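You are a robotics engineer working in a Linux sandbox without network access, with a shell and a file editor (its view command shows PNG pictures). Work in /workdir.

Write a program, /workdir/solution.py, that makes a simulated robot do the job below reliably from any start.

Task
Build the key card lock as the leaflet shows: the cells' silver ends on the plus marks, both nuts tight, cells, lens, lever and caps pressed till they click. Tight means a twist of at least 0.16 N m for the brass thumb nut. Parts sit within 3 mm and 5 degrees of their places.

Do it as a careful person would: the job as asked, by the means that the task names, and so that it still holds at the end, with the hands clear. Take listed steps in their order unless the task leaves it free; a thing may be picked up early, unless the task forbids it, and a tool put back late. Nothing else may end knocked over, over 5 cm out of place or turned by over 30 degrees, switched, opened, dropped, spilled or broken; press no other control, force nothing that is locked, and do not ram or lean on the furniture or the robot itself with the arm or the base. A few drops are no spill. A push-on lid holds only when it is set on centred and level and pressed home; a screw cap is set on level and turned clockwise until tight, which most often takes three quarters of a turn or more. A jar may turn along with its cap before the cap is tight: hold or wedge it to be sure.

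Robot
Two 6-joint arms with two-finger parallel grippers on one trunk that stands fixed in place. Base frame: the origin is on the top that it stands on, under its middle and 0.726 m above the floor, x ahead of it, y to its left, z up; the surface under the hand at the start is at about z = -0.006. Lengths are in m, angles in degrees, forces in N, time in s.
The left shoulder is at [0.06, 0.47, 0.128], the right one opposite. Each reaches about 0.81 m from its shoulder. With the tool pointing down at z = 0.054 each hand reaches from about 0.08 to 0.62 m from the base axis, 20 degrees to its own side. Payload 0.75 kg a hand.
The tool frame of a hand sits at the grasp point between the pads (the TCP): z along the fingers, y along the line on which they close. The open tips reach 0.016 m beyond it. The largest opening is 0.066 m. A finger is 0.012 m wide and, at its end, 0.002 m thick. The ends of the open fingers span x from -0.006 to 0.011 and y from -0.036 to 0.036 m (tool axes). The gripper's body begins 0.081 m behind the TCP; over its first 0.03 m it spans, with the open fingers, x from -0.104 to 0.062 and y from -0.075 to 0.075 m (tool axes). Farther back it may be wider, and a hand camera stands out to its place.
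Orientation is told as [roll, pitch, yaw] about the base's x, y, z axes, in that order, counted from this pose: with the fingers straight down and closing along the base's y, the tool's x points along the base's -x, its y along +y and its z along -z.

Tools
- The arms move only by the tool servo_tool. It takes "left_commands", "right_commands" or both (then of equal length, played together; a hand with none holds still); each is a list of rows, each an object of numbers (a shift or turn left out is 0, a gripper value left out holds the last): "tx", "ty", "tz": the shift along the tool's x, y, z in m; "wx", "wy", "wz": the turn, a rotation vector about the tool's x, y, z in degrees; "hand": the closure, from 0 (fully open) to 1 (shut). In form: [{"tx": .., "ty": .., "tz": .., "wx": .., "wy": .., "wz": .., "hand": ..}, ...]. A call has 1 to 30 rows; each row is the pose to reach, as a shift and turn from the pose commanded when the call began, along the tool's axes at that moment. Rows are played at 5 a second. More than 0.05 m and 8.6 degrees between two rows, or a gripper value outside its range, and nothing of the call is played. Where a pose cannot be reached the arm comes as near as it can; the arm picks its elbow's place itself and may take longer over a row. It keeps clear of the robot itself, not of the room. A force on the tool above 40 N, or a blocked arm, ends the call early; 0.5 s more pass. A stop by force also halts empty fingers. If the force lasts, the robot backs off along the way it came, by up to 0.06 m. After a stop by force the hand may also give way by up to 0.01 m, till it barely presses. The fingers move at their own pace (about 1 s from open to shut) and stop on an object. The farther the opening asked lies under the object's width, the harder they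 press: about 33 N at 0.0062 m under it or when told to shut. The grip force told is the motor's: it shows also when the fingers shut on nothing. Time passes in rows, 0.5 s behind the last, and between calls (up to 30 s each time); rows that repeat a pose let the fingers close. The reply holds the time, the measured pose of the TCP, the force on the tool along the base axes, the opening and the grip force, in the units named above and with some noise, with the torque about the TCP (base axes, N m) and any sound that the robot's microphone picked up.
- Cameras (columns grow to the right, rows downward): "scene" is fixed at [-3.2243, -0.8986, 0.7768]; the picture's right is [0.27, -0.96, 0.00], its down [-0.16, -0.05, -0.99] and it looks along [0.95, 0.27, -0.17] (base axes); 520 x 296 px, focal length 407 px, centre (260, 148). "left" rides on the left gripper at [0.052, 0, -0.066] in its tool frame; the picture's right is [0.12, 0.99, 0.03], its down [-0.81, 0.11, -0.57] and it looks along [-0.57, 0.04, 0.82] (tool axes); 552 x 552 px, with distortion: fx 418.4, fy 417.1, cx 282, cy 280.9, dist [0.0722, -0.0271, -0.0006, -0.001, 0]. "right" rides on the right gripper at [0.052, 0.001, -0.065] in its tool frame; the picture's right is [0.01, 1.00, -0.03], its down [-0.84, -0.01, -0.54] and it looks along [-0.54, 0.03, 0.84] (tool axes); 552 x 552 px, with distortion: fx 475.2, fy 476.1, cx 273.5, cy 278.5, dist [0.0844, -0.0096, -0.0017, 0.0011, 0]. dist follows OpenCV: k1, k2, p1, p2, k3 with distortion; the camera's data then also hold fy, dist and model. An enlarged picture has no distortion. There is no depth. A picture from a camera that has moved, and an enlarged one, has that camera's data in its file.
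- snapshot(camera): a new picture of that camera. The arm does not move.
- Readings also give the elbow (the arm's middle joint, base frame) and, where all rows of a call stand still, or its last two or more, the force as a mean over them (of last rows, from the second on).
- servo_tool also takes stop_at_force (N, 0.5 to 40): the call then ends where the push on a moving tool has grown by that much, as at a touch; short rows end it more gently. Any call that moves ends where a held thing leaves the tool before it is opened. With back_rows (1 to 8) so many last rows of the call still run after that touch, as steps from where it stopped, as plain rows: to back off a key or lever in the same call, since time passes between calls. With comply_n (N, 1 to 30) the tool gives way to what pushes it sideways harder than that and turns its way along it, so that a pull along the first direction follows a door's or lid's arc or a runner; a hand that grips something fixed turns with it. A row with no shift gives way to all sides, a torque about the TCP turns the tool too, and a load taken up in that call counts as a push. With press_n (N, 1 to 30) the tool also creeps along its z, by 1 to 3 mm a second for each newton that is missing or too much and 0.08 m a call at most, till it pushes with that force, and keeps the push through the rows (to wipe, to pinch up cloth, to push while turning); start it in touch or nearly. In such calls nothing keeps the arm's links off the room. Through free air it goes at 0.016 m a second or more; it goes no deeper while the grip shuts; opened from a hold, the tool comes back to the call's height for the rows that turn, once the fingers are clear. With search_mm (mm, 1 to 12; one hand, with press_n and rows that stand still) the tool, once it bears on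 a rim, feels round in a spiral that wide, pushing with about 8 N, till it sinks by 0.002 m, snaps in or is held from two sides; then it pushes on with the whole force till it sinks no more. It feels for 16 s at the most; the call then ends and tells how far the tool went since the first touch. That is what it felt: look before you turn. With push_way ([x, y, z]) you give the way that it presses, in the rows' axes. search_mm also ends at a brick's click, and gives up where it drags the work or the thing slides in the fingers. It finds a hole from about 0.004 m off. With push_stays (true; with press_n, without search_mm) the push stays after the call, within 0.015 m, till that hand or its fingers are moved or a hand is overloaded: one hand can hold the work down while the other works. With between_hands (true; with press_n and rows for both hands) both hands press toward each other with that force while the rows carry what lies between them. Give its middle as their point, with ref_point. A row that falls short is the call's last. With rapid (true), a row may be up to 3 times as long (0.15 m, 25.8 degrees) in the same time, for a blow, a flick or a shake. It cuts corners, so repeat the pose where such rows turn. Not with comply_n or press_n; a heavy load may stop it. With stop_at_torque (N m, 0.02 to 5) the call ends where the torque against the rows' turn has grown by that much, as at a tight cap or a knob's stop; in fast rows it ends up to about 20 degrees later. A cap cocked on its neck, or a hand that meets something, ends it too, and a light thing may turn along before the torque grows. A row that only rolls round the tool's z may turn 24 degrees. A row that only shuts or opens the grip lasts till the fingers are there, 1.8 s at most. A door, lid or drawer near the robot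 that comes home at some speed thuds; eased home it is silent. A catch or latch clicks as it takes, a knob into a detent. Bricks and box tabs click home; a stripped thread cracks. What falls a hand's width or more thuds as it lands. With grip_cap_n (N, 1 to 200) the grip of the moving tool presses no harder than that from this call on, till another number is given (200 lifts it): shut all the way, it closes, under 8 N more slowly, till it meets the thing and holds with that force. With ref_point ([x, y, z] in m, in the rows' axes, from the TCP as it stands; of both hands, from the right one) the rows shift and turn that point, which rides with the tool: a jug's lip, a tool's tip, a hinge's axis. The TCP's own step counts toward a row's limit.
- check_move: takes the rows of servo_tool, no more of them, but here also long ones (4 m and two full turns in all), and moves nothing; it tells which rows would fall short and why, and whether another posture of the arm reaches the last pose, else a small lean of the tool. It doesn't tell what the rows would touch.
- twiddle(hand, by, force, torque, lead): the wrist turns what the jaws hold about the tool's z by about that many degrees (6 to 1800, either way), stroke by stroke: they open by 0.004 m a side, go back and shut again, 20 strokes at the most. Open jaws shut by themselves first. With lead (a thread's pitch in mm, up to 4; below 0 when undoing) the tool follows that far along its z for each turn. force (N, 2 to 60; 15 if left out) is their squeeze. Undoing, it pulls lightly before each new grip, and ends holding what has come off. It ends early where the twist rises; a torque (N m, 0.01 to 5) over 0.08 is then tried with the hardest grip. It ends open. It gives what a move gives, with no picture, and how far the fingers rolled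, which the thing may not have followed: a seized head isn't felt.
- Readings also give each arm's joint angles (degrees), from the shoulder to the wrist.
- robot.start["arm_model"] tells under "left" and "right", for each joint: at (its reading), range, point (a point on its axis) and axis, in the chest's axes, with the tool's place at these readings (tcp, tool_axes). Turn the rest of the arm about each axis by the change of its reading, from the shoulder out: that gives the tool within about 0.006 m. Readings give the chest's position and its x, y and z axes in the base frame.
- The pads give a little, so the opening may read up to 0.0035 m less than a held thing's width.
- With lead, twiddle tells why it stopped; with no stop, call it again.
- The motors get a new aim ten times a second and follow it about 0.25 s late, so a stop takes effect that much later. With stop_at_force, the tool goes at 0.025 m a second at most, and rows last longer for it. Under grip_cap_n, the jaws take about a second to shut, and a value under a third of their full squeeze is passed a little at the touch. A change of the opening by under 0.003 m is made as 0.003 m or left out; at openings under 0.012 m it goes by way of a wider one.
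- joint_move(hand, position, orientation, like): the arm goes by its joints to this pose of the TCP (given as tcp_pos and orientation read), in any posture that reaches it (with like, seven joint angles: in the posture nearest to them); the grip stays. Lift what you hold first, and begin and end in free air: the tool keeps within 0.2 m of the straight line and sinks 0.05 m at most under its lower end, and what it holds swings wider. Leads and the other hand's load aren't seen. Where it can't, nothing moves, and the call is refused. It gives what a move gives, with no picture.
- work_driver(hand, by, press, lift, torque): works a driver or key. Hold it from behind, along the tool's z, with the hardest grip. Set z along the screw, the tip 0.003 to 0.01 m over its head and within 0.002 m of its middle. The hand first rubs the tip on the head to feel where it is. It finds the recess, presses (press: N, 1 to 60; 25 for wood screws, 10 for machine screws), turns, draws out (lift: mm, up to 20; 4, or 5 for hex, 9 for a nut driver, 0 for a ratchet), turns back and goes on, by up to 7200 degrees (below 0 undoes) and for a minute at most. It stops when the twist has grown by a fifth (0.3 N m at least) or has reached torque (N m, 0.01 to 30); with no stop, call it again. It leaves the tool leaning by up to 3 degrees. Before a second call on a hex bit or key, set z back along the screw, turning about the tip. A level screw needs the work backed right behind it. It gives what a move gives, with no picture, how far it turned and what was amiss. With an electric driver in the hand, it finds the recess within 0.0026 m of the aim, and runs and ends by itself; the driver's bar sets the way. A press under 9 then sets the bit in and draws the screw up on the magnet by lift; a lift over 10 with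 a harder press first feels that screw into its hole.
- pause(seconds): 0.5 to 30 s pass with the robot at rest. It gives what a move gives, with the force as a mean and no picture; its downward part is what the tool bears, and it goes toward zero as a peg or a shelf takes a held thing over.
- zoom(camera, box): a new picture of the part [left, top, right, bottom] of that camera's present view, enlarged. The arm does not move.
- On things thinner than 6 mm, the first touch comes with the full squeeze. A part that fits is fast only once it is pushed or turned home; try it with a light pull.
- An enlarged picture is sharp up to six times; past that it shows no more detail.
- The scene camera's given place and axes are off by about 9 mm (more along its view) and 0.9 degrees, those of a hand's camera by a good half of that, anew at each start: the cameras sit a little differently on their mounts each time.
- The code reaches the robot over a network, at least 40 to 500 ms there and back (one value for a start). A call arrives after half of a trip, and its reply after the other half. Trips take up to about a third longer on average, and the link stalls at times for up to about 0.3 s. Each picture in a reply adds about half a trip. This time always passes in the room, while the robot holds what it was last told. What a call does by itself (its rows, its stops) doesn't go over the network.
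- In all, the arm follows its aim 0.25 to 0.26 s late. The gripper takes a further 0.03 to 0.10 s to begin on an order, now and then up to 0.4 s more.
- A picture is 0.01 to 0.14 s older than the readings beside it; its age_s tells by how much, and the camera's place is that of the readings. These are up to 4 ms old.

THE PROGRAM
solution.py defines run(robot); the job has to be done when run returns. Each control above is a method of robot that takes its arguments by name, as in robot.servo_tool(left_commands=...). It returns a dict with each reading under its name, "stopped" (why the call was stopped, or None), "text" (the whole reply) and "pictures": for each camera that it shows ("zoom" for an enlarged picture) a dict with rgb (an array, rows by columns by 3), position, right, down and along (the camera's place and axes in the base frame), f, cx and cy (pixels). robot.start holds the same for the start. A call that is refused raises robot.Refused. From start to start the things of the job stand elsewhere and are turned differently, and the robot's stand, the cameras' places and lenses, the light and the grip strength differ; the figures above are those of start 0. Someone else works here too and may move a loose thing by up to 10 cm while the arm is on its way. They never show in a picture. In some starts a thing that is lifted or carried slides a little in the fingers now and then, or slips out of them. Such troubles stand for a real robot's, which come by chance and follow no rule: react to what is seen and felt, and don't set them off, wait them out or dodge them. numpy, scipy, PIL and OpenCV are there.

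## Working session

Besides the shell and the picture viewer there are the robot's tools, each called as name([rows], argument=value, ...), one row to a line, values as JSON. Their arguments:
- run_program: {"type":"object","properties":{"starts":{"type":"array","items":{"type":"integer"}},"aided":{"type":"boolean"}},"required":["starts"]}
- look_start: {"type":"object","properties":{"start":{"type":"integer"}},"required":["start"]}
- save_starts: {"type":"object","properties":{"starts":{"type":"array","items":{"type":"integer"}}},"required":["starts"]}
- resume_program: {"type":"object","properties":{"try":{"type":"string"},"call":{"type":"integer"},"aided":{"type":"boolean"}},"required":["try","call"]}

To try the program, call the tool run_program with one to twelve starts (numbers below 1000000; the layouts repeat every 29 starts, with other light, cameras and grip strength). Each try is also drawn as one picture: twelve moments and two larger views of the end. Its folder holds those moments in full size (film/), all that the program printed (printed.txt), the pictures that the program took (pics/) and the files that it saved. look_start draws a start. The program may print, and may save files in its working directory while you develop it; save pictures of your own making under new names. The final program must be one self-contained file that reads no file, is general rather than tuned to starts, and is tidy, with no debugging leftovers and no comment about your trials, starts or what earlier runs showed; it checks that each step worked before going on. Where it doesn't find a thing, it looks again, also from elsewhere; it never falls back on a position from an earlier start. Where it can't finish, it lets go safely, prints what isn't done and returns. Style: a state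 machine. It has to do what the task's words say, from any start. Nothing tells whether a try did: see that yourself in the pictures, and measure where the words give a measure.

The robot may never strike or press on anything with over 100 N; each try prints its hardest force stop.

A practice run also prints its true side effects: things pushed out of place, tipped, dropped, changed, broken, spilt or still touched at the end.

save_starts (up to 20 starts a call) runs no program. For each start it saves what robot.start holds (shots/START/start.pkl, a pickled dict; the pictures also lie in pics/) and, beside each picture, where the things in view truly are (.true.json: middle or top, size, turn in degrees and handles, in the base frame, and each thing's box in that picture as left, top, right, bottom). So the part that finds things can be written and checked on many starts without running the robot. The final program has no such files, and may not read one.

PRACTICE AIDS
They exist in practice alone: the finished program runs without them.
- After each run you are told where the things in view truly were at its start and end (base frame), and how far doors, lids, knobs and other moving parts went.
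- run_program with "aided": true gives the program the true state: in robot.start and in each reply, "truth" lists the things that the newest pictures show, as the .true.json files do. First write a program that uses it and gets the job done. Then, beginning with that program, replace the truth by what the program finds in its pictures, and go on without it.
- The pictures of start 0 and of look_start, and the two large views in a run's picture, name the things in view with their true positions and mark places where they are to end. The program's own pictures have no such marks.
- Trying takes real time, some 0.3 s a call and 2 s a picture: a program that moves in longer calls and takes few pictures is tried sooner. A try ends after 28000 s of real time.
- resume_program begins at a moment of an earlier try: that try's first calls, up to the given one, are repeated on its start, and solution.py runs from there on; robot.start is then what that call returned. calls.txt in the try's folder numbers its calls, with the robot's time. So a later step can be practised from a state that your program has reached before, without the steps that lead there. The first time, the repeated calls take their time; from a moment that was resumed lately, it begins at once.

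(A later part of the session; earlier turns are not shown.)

```bash
cd /workdir/src; cat 80_job.py
```

```text
# ---------------------------------------------------------------- the job

class State(enum.Enum):
    FIND_LOCK, CALIBRATE, SURVEY, CHOOSE, SEARCH, HUNT, SIGHT, INSPECT, PICK, SET_DOWN = range(10)
    CARRY, LINE_UP, PUSH, PRESS, TIGHTEN, CHECK, REGRIP, RECOVER, FINISH, DONE = range(10, 20)


# Views of the lock: place along it, distance, and the tool's yaw, pitch and roll.
LOCK_VIEWS = ((110, 255, 0, 10, 0), (120, 195, -75, 0, 0), (90, 225, -130, 25, 0), (80, 185, -20, 25, -20),
              (110, 215, 60, 5, -15), (120, 175, 10, -10, 10), (50, 165, -30, 0, 0))
SURVEY_POINTS = ((40, 170), (130, 20), (380, 60), (280, 230), (530, 260), (560, 450), (380, 560), (150, 600),
                 (300, 400), (130, 320))
MOST_SETBACKS = 14
ROUGHLY, CLOSELY = spread(2, 1.5, 0.3, 0.4), spread(0.3, 0.3, 0.1, 0.1)
NUT_TORQUE = 0.22
SPINDLE_PLAY = 8 * DEG
SHAKE = [DEG * np.array([0, 0, 0, 0.5 * np.cos(a), 0.6 * np.sin(a), 0.6 * np.cos(1.7 * a)]) for a in np.arange(6) * 1.3]


@dataclass
class Effort:
    """What has been tried for the present seat, and the places that are still to be looked at."""
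    setbacks: int = 0
    detours: int = 0
    searches: int = 0
    misses: int = 0
    flaws: int = 0
    fallen: bool = False
    leads: list = field(default_factory=list)
    visited: list = field(default_factory=list)


class Job:
    """The state machine. Each state is a method that returns the next state."""

    def __init__(self, robot):
        self.robot = robot
        self.arms = left, right = [Arm(robot, name) for name in ("left", "right")]
        self.arm, left.other, right.other = left, right, left
        self.calibration = self.scene = self.seat = self.move = None
        self.held = self.lock = self.goal = None
        self.views, self.effort = [], Effort()

    def run(self, state=State.FIND_LOCK):
        while state is not State.DONE and self.effort.setbacks < MOST_SETBACKS + 5:
            note(state, self)
            try:
                state = getattr(self, state.name.lower())()
            except (Setback, self.robot.Refused) as setback:
                note("SETBACK", setback)
                print(f"{state.name.lower()}: {setback}")
                self.effort.setbacks += 1
                state = State.RECOVER
        undone = [seat.kind.name for seat in self.scene.seats if not seat.done] if self.scene else ["all parts"]
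        print(f"Not fitted: {', '.join(undone)}." if undone else "The lock is built.")

    # Getting about.

    def load(self):
        """Points of the held part in the tool's frame."""
        if self.held is None:
            return NO_POINTS
        shape = self.move.thing.kind.shape
        return apply(self.held, np.r_[shape.points[::10], shape.core[:20]])

    def park(self, arm):
        self.travel(arm, tool_pose((250, 440 * arm.side, 230), 0))

    def use(self, arm):
        """Makes this the working arm, with the other one out of its way."""
        if arm is not self.arm:
            self.park(self.arm)
            self.arm = arm

    def travel(self, arm, T, optional=False):
        """Takes the tool to a pose; an optional one only if the way is clear. Tells whether it went."""
        q = arm.reach(T)
        spare, stops = plan_route(self.scene, arm, q, self.load()) if self.scene else (0, [q])
        if optional and spare < -8:
            return False
        if self.held is not None:
            arm.ease(stops)
            return True
        for q in stops:
            if self.scene and not may_hurry(self.scene, arm, q):
                arm.ease([q])
                continue
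            for here in np.linspace(arm.q, q, 2 + int(abs(q[0] - arm.q[0]) / 1.3))[1:]:
                arm.swing(here)
        return True

    def visit(self, arm, poses):
        """A picture from the first of the poses that the arm can take with room to spare, or None."""
        for T in poses:
            q = arm.joints_for(T)
            if q is None or q[2] < 12 * DEG or self.scene and room_cost(self.scene, arm, q, WIDEST, margin=12) > 2:
                continue
            try:
                if not self.travel(arm, T, optional=True):
                    continue
            except self.robot.Refused:
                continue
            if arm.gap < 55:
                arm.fingers(WIDEST)
            return arm.look()
        return None

    def obscured(self, arm, T, point):
        """Whether something stands between the point and the camera at this pose of the tool."""
        eye = (T @ arm.mount)[:3, 3]
        sight = as_balls(np.linspace(point + 35 * unit(eye - point), eye, 20))
        return self.scene.clearance(sight, None, 6) < 6 or not arm.sees_past(T, point)

    def look_at(self, point, distance, turned=0.0, unlike=()):
        """A picture of a point, by the nearer arm if it can, from another side than some earlier views."""
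        sides = [unit(view.camera[:3, 3] - point) for view in unlike]
        for arm in sorted(self.arms, key=lambda arm: norm(arm.shoulder - point) - 80 * (arm is self.arm)):
            poses = [arm.gaze(point, part * distance, arm.bearing(point) + turned + arm.side * yaw * DEG, pitch * DEG)
                     for part in (1, 0.85, 1.3) for yaw in (0, 60, -60, 110, -110) for pitch in (10, 0, 22, -12, -25)]
            poses = [T for T in poses if posture_cost(arm, T) < 12
                     and all(unit((T @ arm.mount)[:3, 3] - point) @ side < np.cos(40 * DEG) for side in sides)]
            if poses:
                self.use(arm)
                if view := self.visit(arm, sorted(poses, key=lambda T: self.obscured(arm, T, point))):
                    return view
        return None

    def look_round(self, point, distance, count, turned=0.0):
        """Up to count pictures of a point from different sides."""
        views = []
        while len(views) < count and (view := self.look_at(point, distance, turned, views)):
            views.append(view)
        return views

    # Getting to know the arms and the table.

    def find_lock(self):
        """Each arm looks for the lock from afar."""
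        self.views, self.calibration = [], None
        for arm in self.arms:
            arm.errors = Calibration.ARM_MEAN
            self.park(arm)
        for arm in self.arms[::-1]:
            self.use(arm)
            middle = self.calibration.lock[:3, 3] if self.calibration else np.array([270, 0, 26])
            for point in middle + np.array([(0, 0, 0), (-30, 90, 0), (40, -90, 0), (60, 60, 0), (-30, -60, 0)]):
                view = self.visit(arm, [arm.gaze(point, far, 0, 22 * DEG, -24 * DEG * arm.side) for far in (415, 380)])
                if view is None:
                    continue
                arm.register(view, 25)
                fit = search_lock(view, point)
                note("  lock", fit.score)
                if fit.score > 0.45:
                    T = view.camera @ fit.T
                    self.calibration = self.calibration or Calibration(self.arms, pose(rot(Z * yaw_of(T)), (*T[:2, 3], 26)))
                    self.calibration.add(arm, fit, view.q)
                    self.calibration.refine()
                    self.views.append((arm, view))
                    break
            else:
                raise Setback("the lock is not in sight")
        return State.CALIBRATE

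    def calibrate(self):
        """Each arm looks at the lock from many sides and at its own fingers."""
        known = self.calibration
        for arm in self.arms:
            self.use(arm)
            s, sightings = arm.side, 0
            for x, distance, yaw, pitch, roll in LOCK_VIEWS:
                view = self.visit(arm, [arm.gaze(apply(known.lock, (-s * (x + more), 0, 10)), distance,
                                                 s * yaw * DEG, pitch * DEG, s * roll * DEG) for more in (0, 30, 60)])
                if view is None:
                    continue
                arm.register(view, 20)
                T = inv(view.camera) @ known.lock
                T[:3, 3] /= known.scale
                fit = fit_lock(view, T)
                note("  lock", fit.score, known.scale)
                if fit.score > 0.41:
                    known.add(arm, fit, view.q)
                    self.views.append((arm, view))
                    sightings += 1
            if sightings < 4:
                raise Setback("the lock was seen too seldom")
            self.travel(arm, tool_pose((330, s * 330, 200), 0))
            for gap in (42, 58):
                arm.fingers(gap)
                self.sight_fingers(arm)
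        known.refine()
        for arm, view in self.views:
            arm.register(view)
        note("  calibration", known.values)
        self.scene = Scene(known.lock, known.scale, [self.bay_turn(bay) for bay in BAYS])
        return State.SURVEY

    def sight_fingers(self, arm):
        view, shape = arm.look(), finger_shape(arm.gap)
        view.blocked[:] = 0
        found = view.search(shape, [shift(z=z) @ inv(arm.mount) for z in (-6, -3, 0, 3, 6)], 30, keep=4)
        fit = max((view.fit(shape, shift(*offset / view.focal * 85) @ T, spread(4, 4, 1, 1)) for _, T, offset in found),
                  key=lambda fit: fit.score)
        note("  fingers", fit.score, twist_of(arm.mount @ fit.T) / spread(1, 1, 1, 1))
        if fit.score > 0.55:
            self.calibration.add(arm, fit)

    def bay_turn(self, bay):
        """How a cell is turned in this bay, by which end has the red plus mark."""
        patch = np.array(list(itertools.product(np.linspace(-3, 3, 7), np.linspace(-3, 3, 7), [2.3]))) + (*bay, 0)
        ends = [apply(self.calibration.lock, self.calibration.scale * (patch + x * X)) for x in (13.7, -13.7)]
        redder = sum(np.subtract(*(np.percentile(view.colours(end)[:, 0], 85) for end in ends))
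                     for _, view in self.views if view.sees(np.vstack(ends)).all())
        note("  bay", redder)
        return 0.0 if redder >= 0 else np.pi

    def survey(self):
        """Looks over the whole table."""
        scene, views = self.scene, []
        scene.find_leaflet([view for _, view in self.views])
        for arm in self.arms[::-1]:
            self.use(arm)
            arm.fingers(WIDEST)
            point = apply(scene.lock, (0, 240, 60))
            views.append(self.visit(arm, [arm.gaze(point, far, -arm.side * yaw * DEG, -15 * DEG)
                                          for far in (520, 470) for yaw in (22, 35, 48)]))
            views += [self.look_at(np.array([x, arm.side * y, scene.table]), 360) for x, y in SURVEY_POINTS]
        views = [view for view in views if view]
        overviews = [view for _, view in self.views[:2]]
        scene.find_leaflet(views + overviews)
        scene.find_cartons(views)
        scene.find_cover(overviews + views[:1], scene.lock @ shift(y=140), 100)
        for view in views:
            scene.scan(view)
        self.views = []
        return State.CHOOSE

    # Finding and fetching the next part.

    def choose(self):
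        """Takes the next seat in the leaflet's order and plans the carry of a part for it."""
        scene = self.scene
        seat = next((seat for seat in scene.seats if not seat.done), None)
        if seat is None:
            return State.FINISH
        if seat is not self.seat:
            self.seat, self.effort = seat, Effort()
            for arm in self.arms:
                arm.shunned.clear()
        effort, self.move = self.effort, Move(200)
        for thing in scene.named(seat.kind.name):
            doubt = 150 * max(0.58 - thing.score, 0)
            trusted = thing.sure or not thing.kind.scattered or thing.examined and (thing.score > 0.5 or not effort.leads)
            if (thing.perched if effort.fallen else trusted) and doubt + 4 < self.move.cost:
                move = plan_move(scene, self.arms, thing, seat, 14 + 8 * min(effort.detours, 3))
                move.cost += doubt
                self.move = min(self.move, move, key=price)
        note("  plan", seat.kind.name, self.move)
        if self.move.arm is None:
            return State.HUNT if effort.fallen else State.SEARCH
        return State.SIGHT if self.move.seat and seat.kind.name == "cover" else State.INSPECT

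    def search(self):
        """Looks closely at what may be the part, then where it may have gone, then over the table from other sides."""
        scene, kind, effort = self.scene, self.seat.kind, self.effort
        doubtful = [thing for thing in scene.things if thing.kind.scattered and not scene.certain(thing)
                    and not thing.examined and (thing.kind is kind or not effort.leads)
                    and all(norm(thing.place - place) > 20 for place in effort.visited)]
        focus = max(doubtful, key=lambda thing: thing.guesses.get(kind, [0])[0], default=None)
        if focus:
            focus.examined = True
            effort.visited.append(focus.place)
        elif not effort.leads:
            self.widen_search()
            if effort.fallen:
                return State.HUNT
        point = np.r_[focus.place[:2] if focus else effort.leads.pop(0), scene.table]
        if view := self.look_at(point, 220 if focus else 300, (0, 35, -35)[effort.searches] * DEG):
            scene.scan(view, focus, effort.searches > 0)
            if kind.name == "cover":
                scene.find_cover([view], pose(scene.lock[:3, :3], point), 200)
        return State.CHOOSE

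    def widen_search(self):
        """Notes to look over the whole table once more; after two such rounds the part is taken to have tumbled."""
        effort, side = self.effort, self.arm.side
        effort.searches, effort.visited = effort.searches + 1, []
        effort.fallen |= effort.searches > 2
        aside = 40 * (effort.searches - 1) * np.array([-1, (-1) ** effort.searches])
        effort.leads = [thing.place[:2] for thing in self.scene.things if self.seat.kind in thing.guesses]
        effort.leads += [(x, way * y) + aside for way in (side, -side) for x, y in SURVEY_POINTS]

    def hunt(self):
        """Looks for a fallen part from several sides, first from afar and then closely."""
        scene, kind, effort = self.scene, self.seat.kind, self.effort
        if not effort.leads:
            if effort.searches > 1:
                return State.FINISH
            self.widen_search()
        point = np.r_[effort.leads.pop(0), scene.table + 15]
        scene.things = [thing for thing in scene.things if not thing.perched
                        and (thing.kind is not kind or thing.sure or norm(thing.place - point) > 30)]
        for distance, count, enough in ((250, 3, 0.3), (160, 4, 0.4)):
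            views = self.look_round(point, distance, count, 20 * DEG * effort.setbacks)
            hunt = Hunt(scene, views, kind, point)
            merit, T = hunt.best(hunt.places() if distance > 200 else [point]) if views else (0, None)
            if merit < enough:
                return State.HUNT
            point = apply(T, kind.shape.middle)
        inward = min((arm.shoulder - point for arm in self.arms), key=norm)
< truncated lines 310-419 >
...e.grip.T)) > 5 * DEG and needed > planned + 12

    def put_back(self):
        self.move.seat, self.move.target = None, self.move.source
        return State.SET_DOWN

    def let_go(self):
        self.held = None
        self.arm.fingers(self.move.target.gap)

    def set_down(self):
        """Puts the part on the table, to take it again in another way."""
        move, arm = self.move, self.arm
        T = move.target.T
        self.travel(arm, shift(z=40) @ T @ move.grip.T)
        self.watch_load(arm.look())
        tool = T @ (move.grip.T if self.askew() else inv(self.held))
        arm.glide(shift(z=3) @ tool)
        arm.land(PAD, apply(tool, PAD)[2] - 1, 1.0)
        note("  down", twist_of(inv(tool) @ arm.tool) / spread(1, 1, 1, 1), arm.force)
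        if move.grip.tipped is not None and T[2, 2] > 0.9:
            T = T @ inv(move.grip.tipped)
        if move.thing.perched:
            self.lose(T[:3, 3])
        else:
            self.scene.expect(move.thing.kind, T)
        self.let_go()
        arm.glide(shift(*-arm.tool[:3, 2] * (28, 28, 16)) @ arm.tool)
        arm.rise(35)
        self.effort.detours += 1
        return State.CHOOSE

    # Fitting it.

    def locate(self, view, again=False):
        """Notes the lock's pose and the seat's as this picture shows them; again, if the arm has hardly moved."""
        scene, seat, host = self.scene, self.seat, self.seat.host
        lock, sigma, reach = (self.lock, CLOSELY, 0) if again else (scene.lock, ROUGHLY, 12)
        screens = [(thing.kind.shape, thing.T) for thing in scene.things if thing.perched]
        screens += [] if self.held is None else [(seat.kind.shape, self.arm.tool @ self.held)]
        screens += [] if seat.found is None else [(seat.kind.shape, lock @ seat.found)]
        score, lock = view.track(scene.built(seat), lock, lock @ seat.T, sigma, screens, reach)
        if score < 0.25:
            raise Setback("the lock is not seen as expected")
        shape, found, meant = (host.kind.shape, host.found, host.T) if host else (scene.body, np.eye(4), np.eye(4))
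        screens += [(other, lock @ inv(scene.lock) @ T) for other, T in scene.assembly(seat) if other is not shape]
        mouth = seat.T[:3, 3] + seat.depth * Z
        wobble = 1.5 if seat.kind.name == "lever" and not again else 0.1
        fine, T = view.track(shape, lock @ found, lock @ shift(*mouth), spread(0.5 + wobble, 0.2, wobble, 0.2), screens)
        T = T if fine > 0.25 else lock @ found
        if host:
            host.found = inv(lock) @ T
        aside = apply(T @ inv(meant), mouth) - apply(lock, mouth)
        note("  located", score, fine, apply(lock, mouth) - apply(scene.lock, mouth), aside)
        self.lock, self.goal = lock, shift(*aside[:2]) @ lock @ inv(scene.lock) @ self.move.target.T

    def carry(self):
        """Brings the part over its seat, so that the camera sees both."""
        if self.askew():
            return self.put_back()
        arm, blind = self.arm, self.seat.kind.name == "cover"
        above = shift(z=self.seat.depth + (42 if blind else 28)) @ self.move.target.T @ inv(self.held)
        asides = (T for T in (above @ shift(x) for x in (-25, -15, -7) if not blind)
                  if posture_cost(arm, T) < posture_cost(arm, above) + 8
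                  and room_cost(self.scene, arm, arm.reach(T), arm.gap, margin=5) < 2)
        self.travel(arm, next(asides, above))
        view = arm.look()
        self.watch_load(view)
        if not blind:
            self.locate(view)
        return State.LINE_UP

    def line_up(self):
        """Lines the part up with its seat by sight and lowers it on to it; after misses, a little to the side."""
        arm, seat, blind, before = self.arm, self.seat, self.seat.kind.name == "cover", self.held
        if self.askew():
            return self.put_back()
        arm.glide(shift(z=seat.depth + 5) @ self.goal @ inv(self.held))
        view = arm.look()
        self.watch_load(view)
        if norm(rotvec(self.held @ inv(before))) > 4 * DEG:
            raise Setback(f"the {seat.kind.name} has turned in the fingers")
        if not blind:
            self.locate(view, again=True)
        k = max(self.effort.misses - 1, 0) % 8
        tool = shift(*0.7 * k ** 0.5 * rot(2.4 * k * Z) @ X + seat.depth * Z) @ self.goal @ inv(self.held)
        point, keyed = self.held[:3, 3], len(seat.kind.yaws(1)) > 1
        arm.trim(tool, point, 0.35, (0.12 if blind else 0.7) * DEG if keyed else np.inf)
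        arm.sounds = ""
        arm.land(point, apply(tool, point)[2] - 1, 1.0)
        return State.PUSH

    def push(self):
        """Pushes the part down while shaking it, harder and harder, till it clicks or is home."""
        arm, seat = self.arm, self.seat
        tool, point = self.goal @ inv(self.held), self.held[:3, 3]
        most, home, entered = {"click": (32, -3.5, 3), "thread": (8, 8, 9), "": (10, 1, 3)}[seat.fastening]
        seat.found, force, last = seat.T, 2.0, np.inf
        while True:
            miss = apply(arm.tool, point) - apply(tool, point)
            note("  push", force, miss, rotvec(arm.tool @ inv(tool)) / DEG, arm.force, arm.gap)
            seat.fastened |= "snap" in arm.sounds
            force = force + 2 + force / 3 if last - miss[2] < 1 else force if last - miss[2] < 2 else 2.0
            if seat.fastened or miss[2] < home or force > most:
                break
            last = miss[2]
            arm.bear(shift(z=max(miss[2] - (2 if force > 2 else 5), -0.5)) @ tool, point, force, SHAKE * (force > 2))
        if not seat.fastened and miss[2] > entered:
            seat.found = None
            arm.relax()
            self.effort.misses += 1
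            if self.effort.misses % 4 == 0:
                raise Setback(f"the {seat.kind.name} does not enter its seat")
            return State.LINE_UP
        arm.relax()
        self.let_go()
        arm.rise(40)
        if seat.fastened or not seat.fastening:
            return State.CHECK
        return State.TIGHTEN if seat.fastening == "thread" else State.PRESS

    def press(self):
        """Presses with the fingertips on a part that has not clicked in the grip; the lever is kept true meanwhile."""
        seat = self.seat
        tops = [seat.T @ tool_pose(seat.kind.shape.bounds[1] * Z, yaw) @ shift(*-TIP) for yaw in (0, np.pi)]
        arm, top = min(itertools.product(self.arms, tops), key=lambda way: posture_cost(way[0], self.lock @ way[1]))
        self.use(arm)
        self.travel(arm, shift(z=40) @ self.scene.lock @ top)
        arm.fingers(50)
        score, found = self.measure(arm.look())
        if score < 0.3:
            return State.CHECK
        tool, arm.sounds = self.lock @ top, ""
        aside = apply(self.lock @ found @ inv(seat.T) @ top, TIP) - apply(tool, TIP)
        arm.fingers(5 if seat.kind.name == "cell" else 12.5)
        arm.approach(shift(*aside + 6 * Z) @ tool, TIP, True)
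        arm.land(TIP, apply(tool, TIP)[2] + aside[2] - 1, 2.0)
        for force in (2, 5, 8, 11, 15, 19, 23, 27, 31, 35):
            arm.bear(tool, TIP, force, SHAKE)
            note("  press", force, apply(arm.tool, TIP) - apply(tool, TIP), arm.force)
            if "snap" in arm.sounds:
                break
            for _ in range(4 * (seat.kind.name == "lever")):
                skew = yaw_of(self.measure(arm.look())[1])
                note("  askew", skew / DEG, arm.force)
                if abs(skew) < 1.0 * DEG:
                    break
                tool = tool @ turn(Z * skew * (1.4 if abs(skew) > SPINDLE_PLAY else 1.05), TIP)
                arm.bear(tool, TIP, 2, SHAKE)
        seat.fastened = "snap" in arm.sounds
        arm.relax()
        arm.rise(40)
        return State.CHECK

    def tighten(self):
        """Runs the nut down with the wrist, stroke by stroke, and twists it till the torque shows that it is tight."""
        stud, width, point, ends = self.move.target.T[:3, 3], self.move.grip.width, TIP * Z, np.array([-162, 162]) * DEG
        arm = min(self.arms, key=lambda arm: norm(arm.shoulder - stud))
        self.use(arm)
        self.travel(arm, tool_pose(stud + 65 * Z, arm.bearing(stud)))
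        arm.fingers(width + 12)
        self.locate(arm.look())
        height, stopped, arm.sounds = 7.5, False, ""
        for _ in range(10):
            arm.roll(ends[0])
            tool = tool_pose(self.goal[:3, 3] + height * Z + point, yaw_of(arm.tool) + np.pi)
            if norm((apply(tool, point) - apply(arm.tool, point)) * (1, 1, 0.6)) > 1.5:
                arm.approach(tool, point, True)
            arm.fingers(0 if stopped else width - 4)
            if arm.squeeze < 3 or arm.gap < width - 6:
                raise Setback("the fingers missed the nut")
            if stopped and arm.roll(arm.aim[5] + 30 * DEG, 1.5, NUT_TORQUE):
                self.seat.fastened = "crack" not in arm.sounds
                note("  tight", arm.q[5] / DEG, arm.sounds)
                break
            if height > 4:
                height -= 1
                arm.land(point, apply(arm.tool, point)[2] - 1)
            stopped = arm.roll(ends[1], 12, 0.1)
            note("  stroke", stopped, arm.q[5] / DEG, apply(arm.tool, point) - self.goal[:3, 3], arm.reply[f"{arm.name}_ft_torque"], arm.force, arm.gap, arm.squeeze)
            arm.fingers(width + 9)
        arm.fingers(width + 9)
        arm.rise(40)
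        return State.CHECK

    def measure(self, view):
        """The score of the fitted part in a picture, and its pose in the lock."""
        scene, seat = self.scene, self.seat
        self.locate(view)
        meant = self.lock @ seat.T
        screens = [(shape, self.lock @ inv(scene.lock) @ T) for shape, T in scene.assembly(seat)]
        starts = [shift(z=z) for z in np.arange(0, seat.depth + 2, 4)]
        if seat.kind.name == "lever":
            starts += [shift(z=droop / 4) @ turn(X * droop * DEG, -13 * Z) @ turn(Z * yaw * DEG)
                       for droop in (0, 5, 9, 13) for yaw in range(-24, 25, 4 if droop else 2)]
        tried = [(*view.track(seat.kind.shape, meant @ start, meant, spread(1, 1.5, 2, 3), screens), start[2, 3] == 0)
                 for start in starts]
        score, T, _ = max(tried, key=lambda found: found[0] + 0.04 * found[2])
        T = seat.kind.nearest(T, meant)
        if seat.kind.name == "cell" and scene.reversed(view, T):
            T = T @ turn(Z * np.pi)
        note("  measured", score, twist_of(inv(meant) @ T) / spread(1, 1, 1, 1))
        return score, inv(self.lock) @ T

    def check(self):
        """Measures from two sides how the part sits; the long cover at both its ends."""
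        seat, kind, effort = self.seat, self.seat.kind, self.effort
        meant, middle, found = self.scene.lock @ seat.T, np.mean(kind.shape.bounds, 0), []
        point = apply(meant, middle)
        for focus in (middle - 140 * X, middle + 140 * X) if kind.name == "cover" else [middle]:
            for view in self.look_round(apply(meant, focus), 175, 2, 25 * DEG * effort.flaws):
                found.append((*self.measure(view), unit((inv(meant) @ view.camera)[:3, 3] - focus)))
        if not found:
            raise Setback(f"the {kind.name} cannot be looked at")
        score, T, _ = max(found, key=first)
        found = [(inv(seat.T) @ T, np.eye(3) - 0.97 * np.outer(sight, sight)) for part, T, sight in found if part > 0.65 * score]
        miss = np.linalg.solve(sum(across for _, across in found) + 0.04 * np.eye(3),
                               sum(across @ (apply(off, middle) - middle) for off, across in found))
        turned = min((rotvec(off) for off, _ in found), key=norm)
        note("  sits", kind.name, score, miss, turned / DEG, seat.fastened)
        error = max(norm(miss) / 2.6, norm(turned) / (4.5 * DEG))
        lenient = seat.fastened and effort.flaws > 5 * (kind.name == "lever")
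        if score > 0.3 and seat.fastened == bool(seat.fastening) and error < 1 + 0.4 * lenient:
            seat.done, seat.found = True, seat.T
            return State.CHOOSE
        effort.flaws += 1
        if effort.flaws > 7:
            return State.FINISH
        if effort.flaws < 1 + (score < 0.3 or error < 1.5 and not seat.fastening) + 2 * seat.fastened:
            return State.CHECK
        loose, seat.fastened = not seat.fastened, False
        if score < 0.3:
            self.lose(point)
        elif seat.fastening == "thread" and norm(miss[:2]) < 2:
            return State.TIGHTEN
        elif loose and miss[2] < seat.depth - 2 and norm(turned) < 12 * DEG and effort.flaws % 2:
            seat.found = T
            return State.REGRIP
        else:
            self.lose(point)
            self.scene.expect(kind, self.lock @ T, perched=True)
        return State.CHOOSE

    def regrip(self):
        """Takes hold of a part that is in its seat but not home."""
        arm, move, seat = self.move.arm, self.move, self.seat
        self.use(arm)
        self.travel(arm, shift(z=HOVER) @ move.target.T @ move.grip.T)
        arm.fingers(move.target.gap)
        self.locate(arm.look())
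        T = seat.kind.nearest(self.lock @ seat.found, self.goal)
        arm.glide(shift(z=15) @ T @ move.grip.T)
        arm.approach(T @ move.grip.T, PAD, True)
        arm.fingers(0)
        self.held, arm.sounds = squeezed(inv(arm.tool) @ T, move.grip), ""
        self.watch_load(arm.look())
        return State.PUSH

    # Trouble, and the end.

    def recover(self):
        """Gets the arm into free air and picks the job up again."""
        arm, move, effort = self.arm, self.move, self.effort
        way = np.array([arm.tool[:3, 3], arm.true_pose(arm.before)[:3, 3]])
        seated = self.seat is not None and self.seat.found is not None and not self.seat.done
        if seated:
            self.held = None
            self.seat.fastened |= self.seat.fastening == "click" and "snap" in arm.sounds
        elif self.held is not None:
            arm.fingers(0)
            if arm.gap < move.grip.width - 5:
                self.lose(*np.linspace(*way, 1 + int(norm(way[1] - way[0]) / 90)))
        if self.held is None and arm.squeeze > 3:
            arm.fingers(arm.gap + 9)
        if arm.tool[2, 3] < 130:
            arm.rise(30)
        if self.held is not None:
            self.watch_load(arm.look())
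            if effort.setbacks >= MOST_SETBACKS or effort.setbacks % 3 == 0 and move.thing.kind.rests and not move.thing.perched:
                return self.put_back()
            return State.CARRY if move.seat else State.SET_DOWN
        if effort.setbacks >= MOST_SETBACKS:
            return State.FINISH
        if self.scene is None:
            return State.FIND_LOCK
        return State.SURVEY if self.views else State.CHECK if seated else State.CHOOSE

    def finish(self):
        """Clears the hands."""
        self.park(self.arm)
        return State.DONE


def run(robot):
    cv2.setNumThreads(1)
    Job(robot).run()
```

```bash
cd /workdir/src; sed -n 305,425p 80_job.py; cat 67_stray.py
```

```text
            merit, T = hunt.best(hunt.places() if distance > 200 else [point]) if views else (0, None)
            if merit < enough:
                return State.HUNT
            point = apply(T, kind.shape.middle)
        inward = min((arm.shoulder - point for arm in self.arms), key=norm)
        if kind.reversible and T[:3, 2] @ (3 * Z + unit(inward)) < 0:
            T = T @ turn(np.pi * X, np.mean(kind.shape.bounds, 0))
        scene.expect(kind, T, perched=True)
        return State.CHOOSE

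    def lose(self, *places, fallen=True):
        """Forgets the part that was being fetched, and notes to look for it at these places and round the first."""
        effort, self.held, self.seat.found = self.effort, None, None
        self.scene.things = [thing for thing in self.scene.things if thing is not self.move.thing]
        effort.searches, effort.visited, effort.fallen = 0, [], fallen and self.seat.kind.name != "cover"
        rings = ((160, 6), (320, 10)) if fallen else ((90, 4),)
        around = [places[0] + far * rot(Z * k * TURN / count) @ X for far, count in rings for k in range(count)]
        effort.leads = [place[:2] for place in (*places, *around) if self.scene.inland(place) > -40]

    def sight(self):
        """The held cover will fill the picture, so the empty hand sights the lock from where it will put it."""
        arm = self.move.arm
        self.use(arm)
        tool = shift(z=self.seat.depth) @ self.move.target.T @ self.move.grip.T
        self.travel(arm, shift(z=40) @ tool)
        arm.fingers(WIDEST)
        if not self.move.thing.perched:
            arm.glide(shift(z=5) @ tool)
        self.locate(arm.look())
        return State.INSPECT

    def inspect(self):
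        """Takes a close look at the part from above its grip, and goes on if the plan still holds."""
        scene, move = self.scene, self.move
        arm, thing, kind = move.arm, move.thing, move.thing.kind
        self.use(arm)
        self.travel(arm, arm.backed(move.source.T @ move.grip.T, HOVER))
        if arm.gap < max(45, move.source.gap - 2):
            arm.fingers(max(50, move.source.gap))
        view = arm.look()
        screens = scene.screens(view, thing.place, 200, thing)
        if kind.name == "cover" or thing.perched or view.sees(apply(thing.T, kind.shape.core)).mean() < 0.85:
            score, thing.T = view.track(kind.shape, thing.T, level(thing.T), spread(4, 1.5, 0.4, 1), screens, 30)
            seen = score > (0.28 if thing.perched else 0.35)
        else:
            scene.scan(view, min(scene.things, key=lambda other: norm(other.place - thing.place) + 20 * (not other.kind.scattered)))
            seen = thing in scene.things
        if not seen:
            self.lose(thing.place, fallen=thing.perched)
            raise Setback(f"the {kind.name} is not where it was")
        T = kind.nearest(thing.T, move.source.T)
        moved = twist_of(inv(move.source.T) @ T)
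        note("  seen", thing.kind.name, thing.score, moved / spread(1, 1, 1, 1))
        thing.examined = True
        scene.refine_neighbours(view, thing)
        if thing.kind is kind and norm(moved[:3]) < 20 and norm(moved[3:]) < 20 * DEG:
            hold = Station(scene, thing, T).room(arm, move.grip, T)
            if hold.cost + posture_cost(arm, T @ move.grip.T) < (1.3 + self.effort.setbacks) * (move.source.cost + 6):
                move.source = hold
                return State.PICK
        raise Setback(f"the {kind.name} needs another grip")

    def pick(self):
        """Grips the part, lifts it, and sees how it lies in the fingers."""
        move, arm = self.move, self.arm
        thing, kind, grip = move.thing, move.thing.kind, move.grip
        arm.fingers(move.source.gap)
        arm.glide(arm.backed(move.source.T @ grip.T, 22))
        view = arm.look()
        sigma = spread(2, 1, 0.5, 0.5 if kind.name == "cover" else 2)
        score, T = view.track(kind.shape, move.source.T, level(thing.T), sigma, self.scene.screens(view, thing.place, 25, thing))
        note("  close", score, twist_of(inv(move.source.T) @ T) / spread(1, 1, 1, 1))
        if score < 0.25:
            raise Setback(f"the {kind.name} has moved")
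        thing.T, tool = T, T @ grip.T
        arm.approach(tool, PAD, move.source.gap - grip.width < 12 or kind.name == "nut")
        if (apply(arm.tool, PAD) - apply(tool, PAD))[2] > 3.5:
            arm.shunned.append(arm.q)
            raise Setback(f"the fingers do not get down beside the {kind.name}")
        arm.fingers(0)
        self.held = inv(arm.tool) @ T
        note("  gripped", arm.gap, grip.width, twist_of(self.held @ grip.T) / spread(1, 1, 1, 1), arm.force)
        self.held = squeezed(self.held, grip)
        if not grip.width - 5 < arm.gap < grip.width + 4:
            self.lose(thing.place, fallen=thing.perched)
            arm.fingers(move.source.gap)
            raise Setback(f"the fingers missed the {kind.name}")
        self.scene.things.remove(thing)
        arm.rise(48)
        self.watch_load(arm.look())
        return State.CARRY if move.seat else State.SET_DOWN

    def watch_load(self, view):
        """Makes sure that the part is still held, and notes how; it may have swivelled between the pads."""
        kind, arm = self.move.thing.kind, self.arm
        if arm.gap < self.move.grip.width - 5:
            raise Setback(f"the {kind.name} slipped out")
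        sigma, tried = np.array([1.5, 0.4, 1.0, 0.7 * DEG, 2.5 * DEG, 2.5 * DEG]), []
        for angle in sorted(range(-60, 61, 5), key=abs):
            start = arm.tool @ turn(Y * angle * DEG, PAD) @ self.held
            tried.append(view.track(kind.shape, start, arm.tool @ shift(*PAD), sigma, reach=25))
            if tried[0][0] > 0.5:
                break
        score, T = max(tried, key=lambda found: found[0] + 0.1 * (found is tried[0]))
        held = kind.nearest(inv(arm.tool) @ T, self.held)
        note("  held", score, arm.gap, twist_of(held @ self.move.grip.T) / spread(1, 1, 1, 1))
        if score > 0.25:
            self.held = held

    def askew(self):
        """Whether the part has moved so far in the fingers that the arm cannot well put it down as planned."""
        move = self.move
        planned, needed = (strain(self.scene, self.arm, move.target.T @ T, move.target.gap)
                           for T in (move.grip.T, inv(self.held)))
        return norm(rotvec(self.held @ move.grip.T)) > 5 * DEG and needed > planned + 12

    def put_back(self):
        self.move.seat, self.move.target = None, self.move.source
        return State.SET_DOWN

    def let_go(self):
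class Hunt:
    """The search, in pictures from several sides, for a part that may lie anyhow and on anything near a point."""

    def __init__(self, scene, views, kind, point):
        self.scene, self.views, self.kind, self.point = scene, views, kind, point
        self.size = norm(kind.shape.points - kind.shape.middle, axis=1).max()
        self.screens = [found[:2] for found in scene.near(point[None], 200)]

    def height(self, points):
        """How far the points are from anything that could bear them."""
        return np.minimum(self.scene.room(points, 30), points[:, 2] - self.scene.table)

    def unexplained(self, view):
        """A map of the corners in a picture that no known edges account for."""
        free = 1 - view.blocked[1::3, 1::3]
        for shape, T in view.local(self.screens):
            for pixel in view.project(apply(T, view.edges(shape, T)[1])):
                cv2.circle(free, (pixel // 3).astype(int).tolist(), 1, 0, -1)
        return view.corners(free, 2.5 * view.focal[0] / norm(self.point - view.camera[:3, 3]))

    def places(self):
        """The likeliest places for the part's middle."""
        scene = self.scene
        points = lattice((*self.point[:2], scene.table + 50), (120, 120, 44), 4)
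        points = points[(np.abs(self.height(points) - 9) < 6) & (scene.inland(points) > 0)]
        seen = np.array([view.sees(points, self.screens) for view in self.views])
        found = np.sqrt([np.abs(view.sample(self.unexplained(view), points)) for view in self.views])
        worth = (found * seen).sum(0) / np.maximum(seen.sum(0), 2.5)
        worth *= 1 + 0.4 * np.exp(-np.square(norm((points - self.point)[:, :2], axis=1) / 50))
        for _ in range(6):
            if worth.max(initial=0) > 0.45:
                point = points[np.argmax(worth)]
                note("   place", point, worth.max())
                worth[norm(points - point, axis=1) < 25] = 0
                yield point

    def guesses(self, place):
        """Rough poses near a place, each with how well it matches all pictures together."""
        shape, cell = self.kind.shape, 4 if self.size < 40 else 12
        points = lattice(place, np.full(3, min(8 + 0.6 * self.size, 60)), 0.4 * cell)
        height = self.height(points)
        points = points[(height > 2) & (height < self.size + 2)]
        turns = attitudes(max(300, int(2400 * self.kind.period / TURN)))
        poses = np.array([pose(R, place - R @ shape.middle) for R in turns])
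        seen = np.array([view.sees(points + 3 * Z, self.screens) for view in self.views])
        shares, slides, maps = seen / np.maximum(seen.sum(0), 2.5), [], []
        for view in self.views:
            slide = np.round((view.pixels(points) - view.pixels(place)) / cell).astype(int).clip(-30, 30)
            span = np.abs(slide).max()
            slides.append((slide + span) @ (1, 2 * span + 1))
            maps.append(view.matches(shape, inv(view.camera) @ poses, span, cell, most=80))
        for T, *matches in zip(poses, *maps):
            total = sum(share * match.take(slide) for share, match, slide in zip(shares, matches, slides))
            yield total.max(), shift(*points[np.argmax(total)] - place) @ T

    def refine(self, T, rounds):
        """Fits a pose to all pictures together; returns its merit, the pose, and how many edges it accounts for."""
        scene, shape = self.scene, self.kind.shape
        for slack in rounds:
            covariance = leeway(T, T @ shift(*shape.middle), slack * spread(1, 1, 3, 3))
            stiffness, reach = np.linalg.inv(covariance), slack * (2.5 + self.size / 15)
            fits = [view.fit(shape, inv(view.camera) @ T, covariance, reach,
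                             view.local(scene.screens(view, apply(T, shape.middle), self.size))) for view in self.views]
            pulls = [(fit.information + stiffness) @ twist_of(inv(T) @ view.camera @ fit.T)
                     for view, fit in zip(self.views, fits)]
            T = T @ step(np.linalg.solve(stiffness + sum(fit.information for fit in fits), sum(pulls)))
        counts, scores = np.transpose([(fit.count, fit.score) for fit in fits])
        unborne = 0.02 * excess(abs(np.percentile(self.height(apply(T, shape.points)), 1)), 2, 1)
        tinge = 0.6 * max(np.median([scene.off_colour(view, self.kind, T) for view in self.views]) - 0.07, 0)
        merit = counts @ scores / (counts.sum() + 0.15 * len(shape.points)) - unborne - tinge
        return merit, T, counts @ (scores - 0.15 - unborne - tinge)

    def best(self, places):
        """The merit and pose of what looks most like the part near these places."""
        middle, found = self.kind.shape.middle, []
        for place in places:
            found += [self.refine(T, (3, 1)) for _, T in sorted(self.guesses(place), key=first)[-16:]]
        if not found:
            return 0.0, None
        found = [self.refine(T, (2, 1, 0.3)) for _, T, _ in sorted(found, key=first)[-6:]]
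        merit, T, _ = best = max(found, key=first)
        turns = [turn(flip * X, middle) @ turn(yaw * Z) for flip in (0, np.pi) for yaw in self.kind.yaws(18 * DEG)]
        turns += [turn(np.pi * X, middle + z * Z) for z in (-3, 3)] + [turn(np.pi / 2 * a, middle) for a in (X, Y, -X, -Y)]
        found = [best] + [self.refine(T @ other, (3, 1, 1, 0.3)) for other in turns]
        _, T, _ = max((other for other in found if other[0] > 0.7 * merit), key=operator.itemgetter(2))
        note("   hunted", merit, tilt_of(T) / DEG, T[:3, 3])
        return merit, T
```

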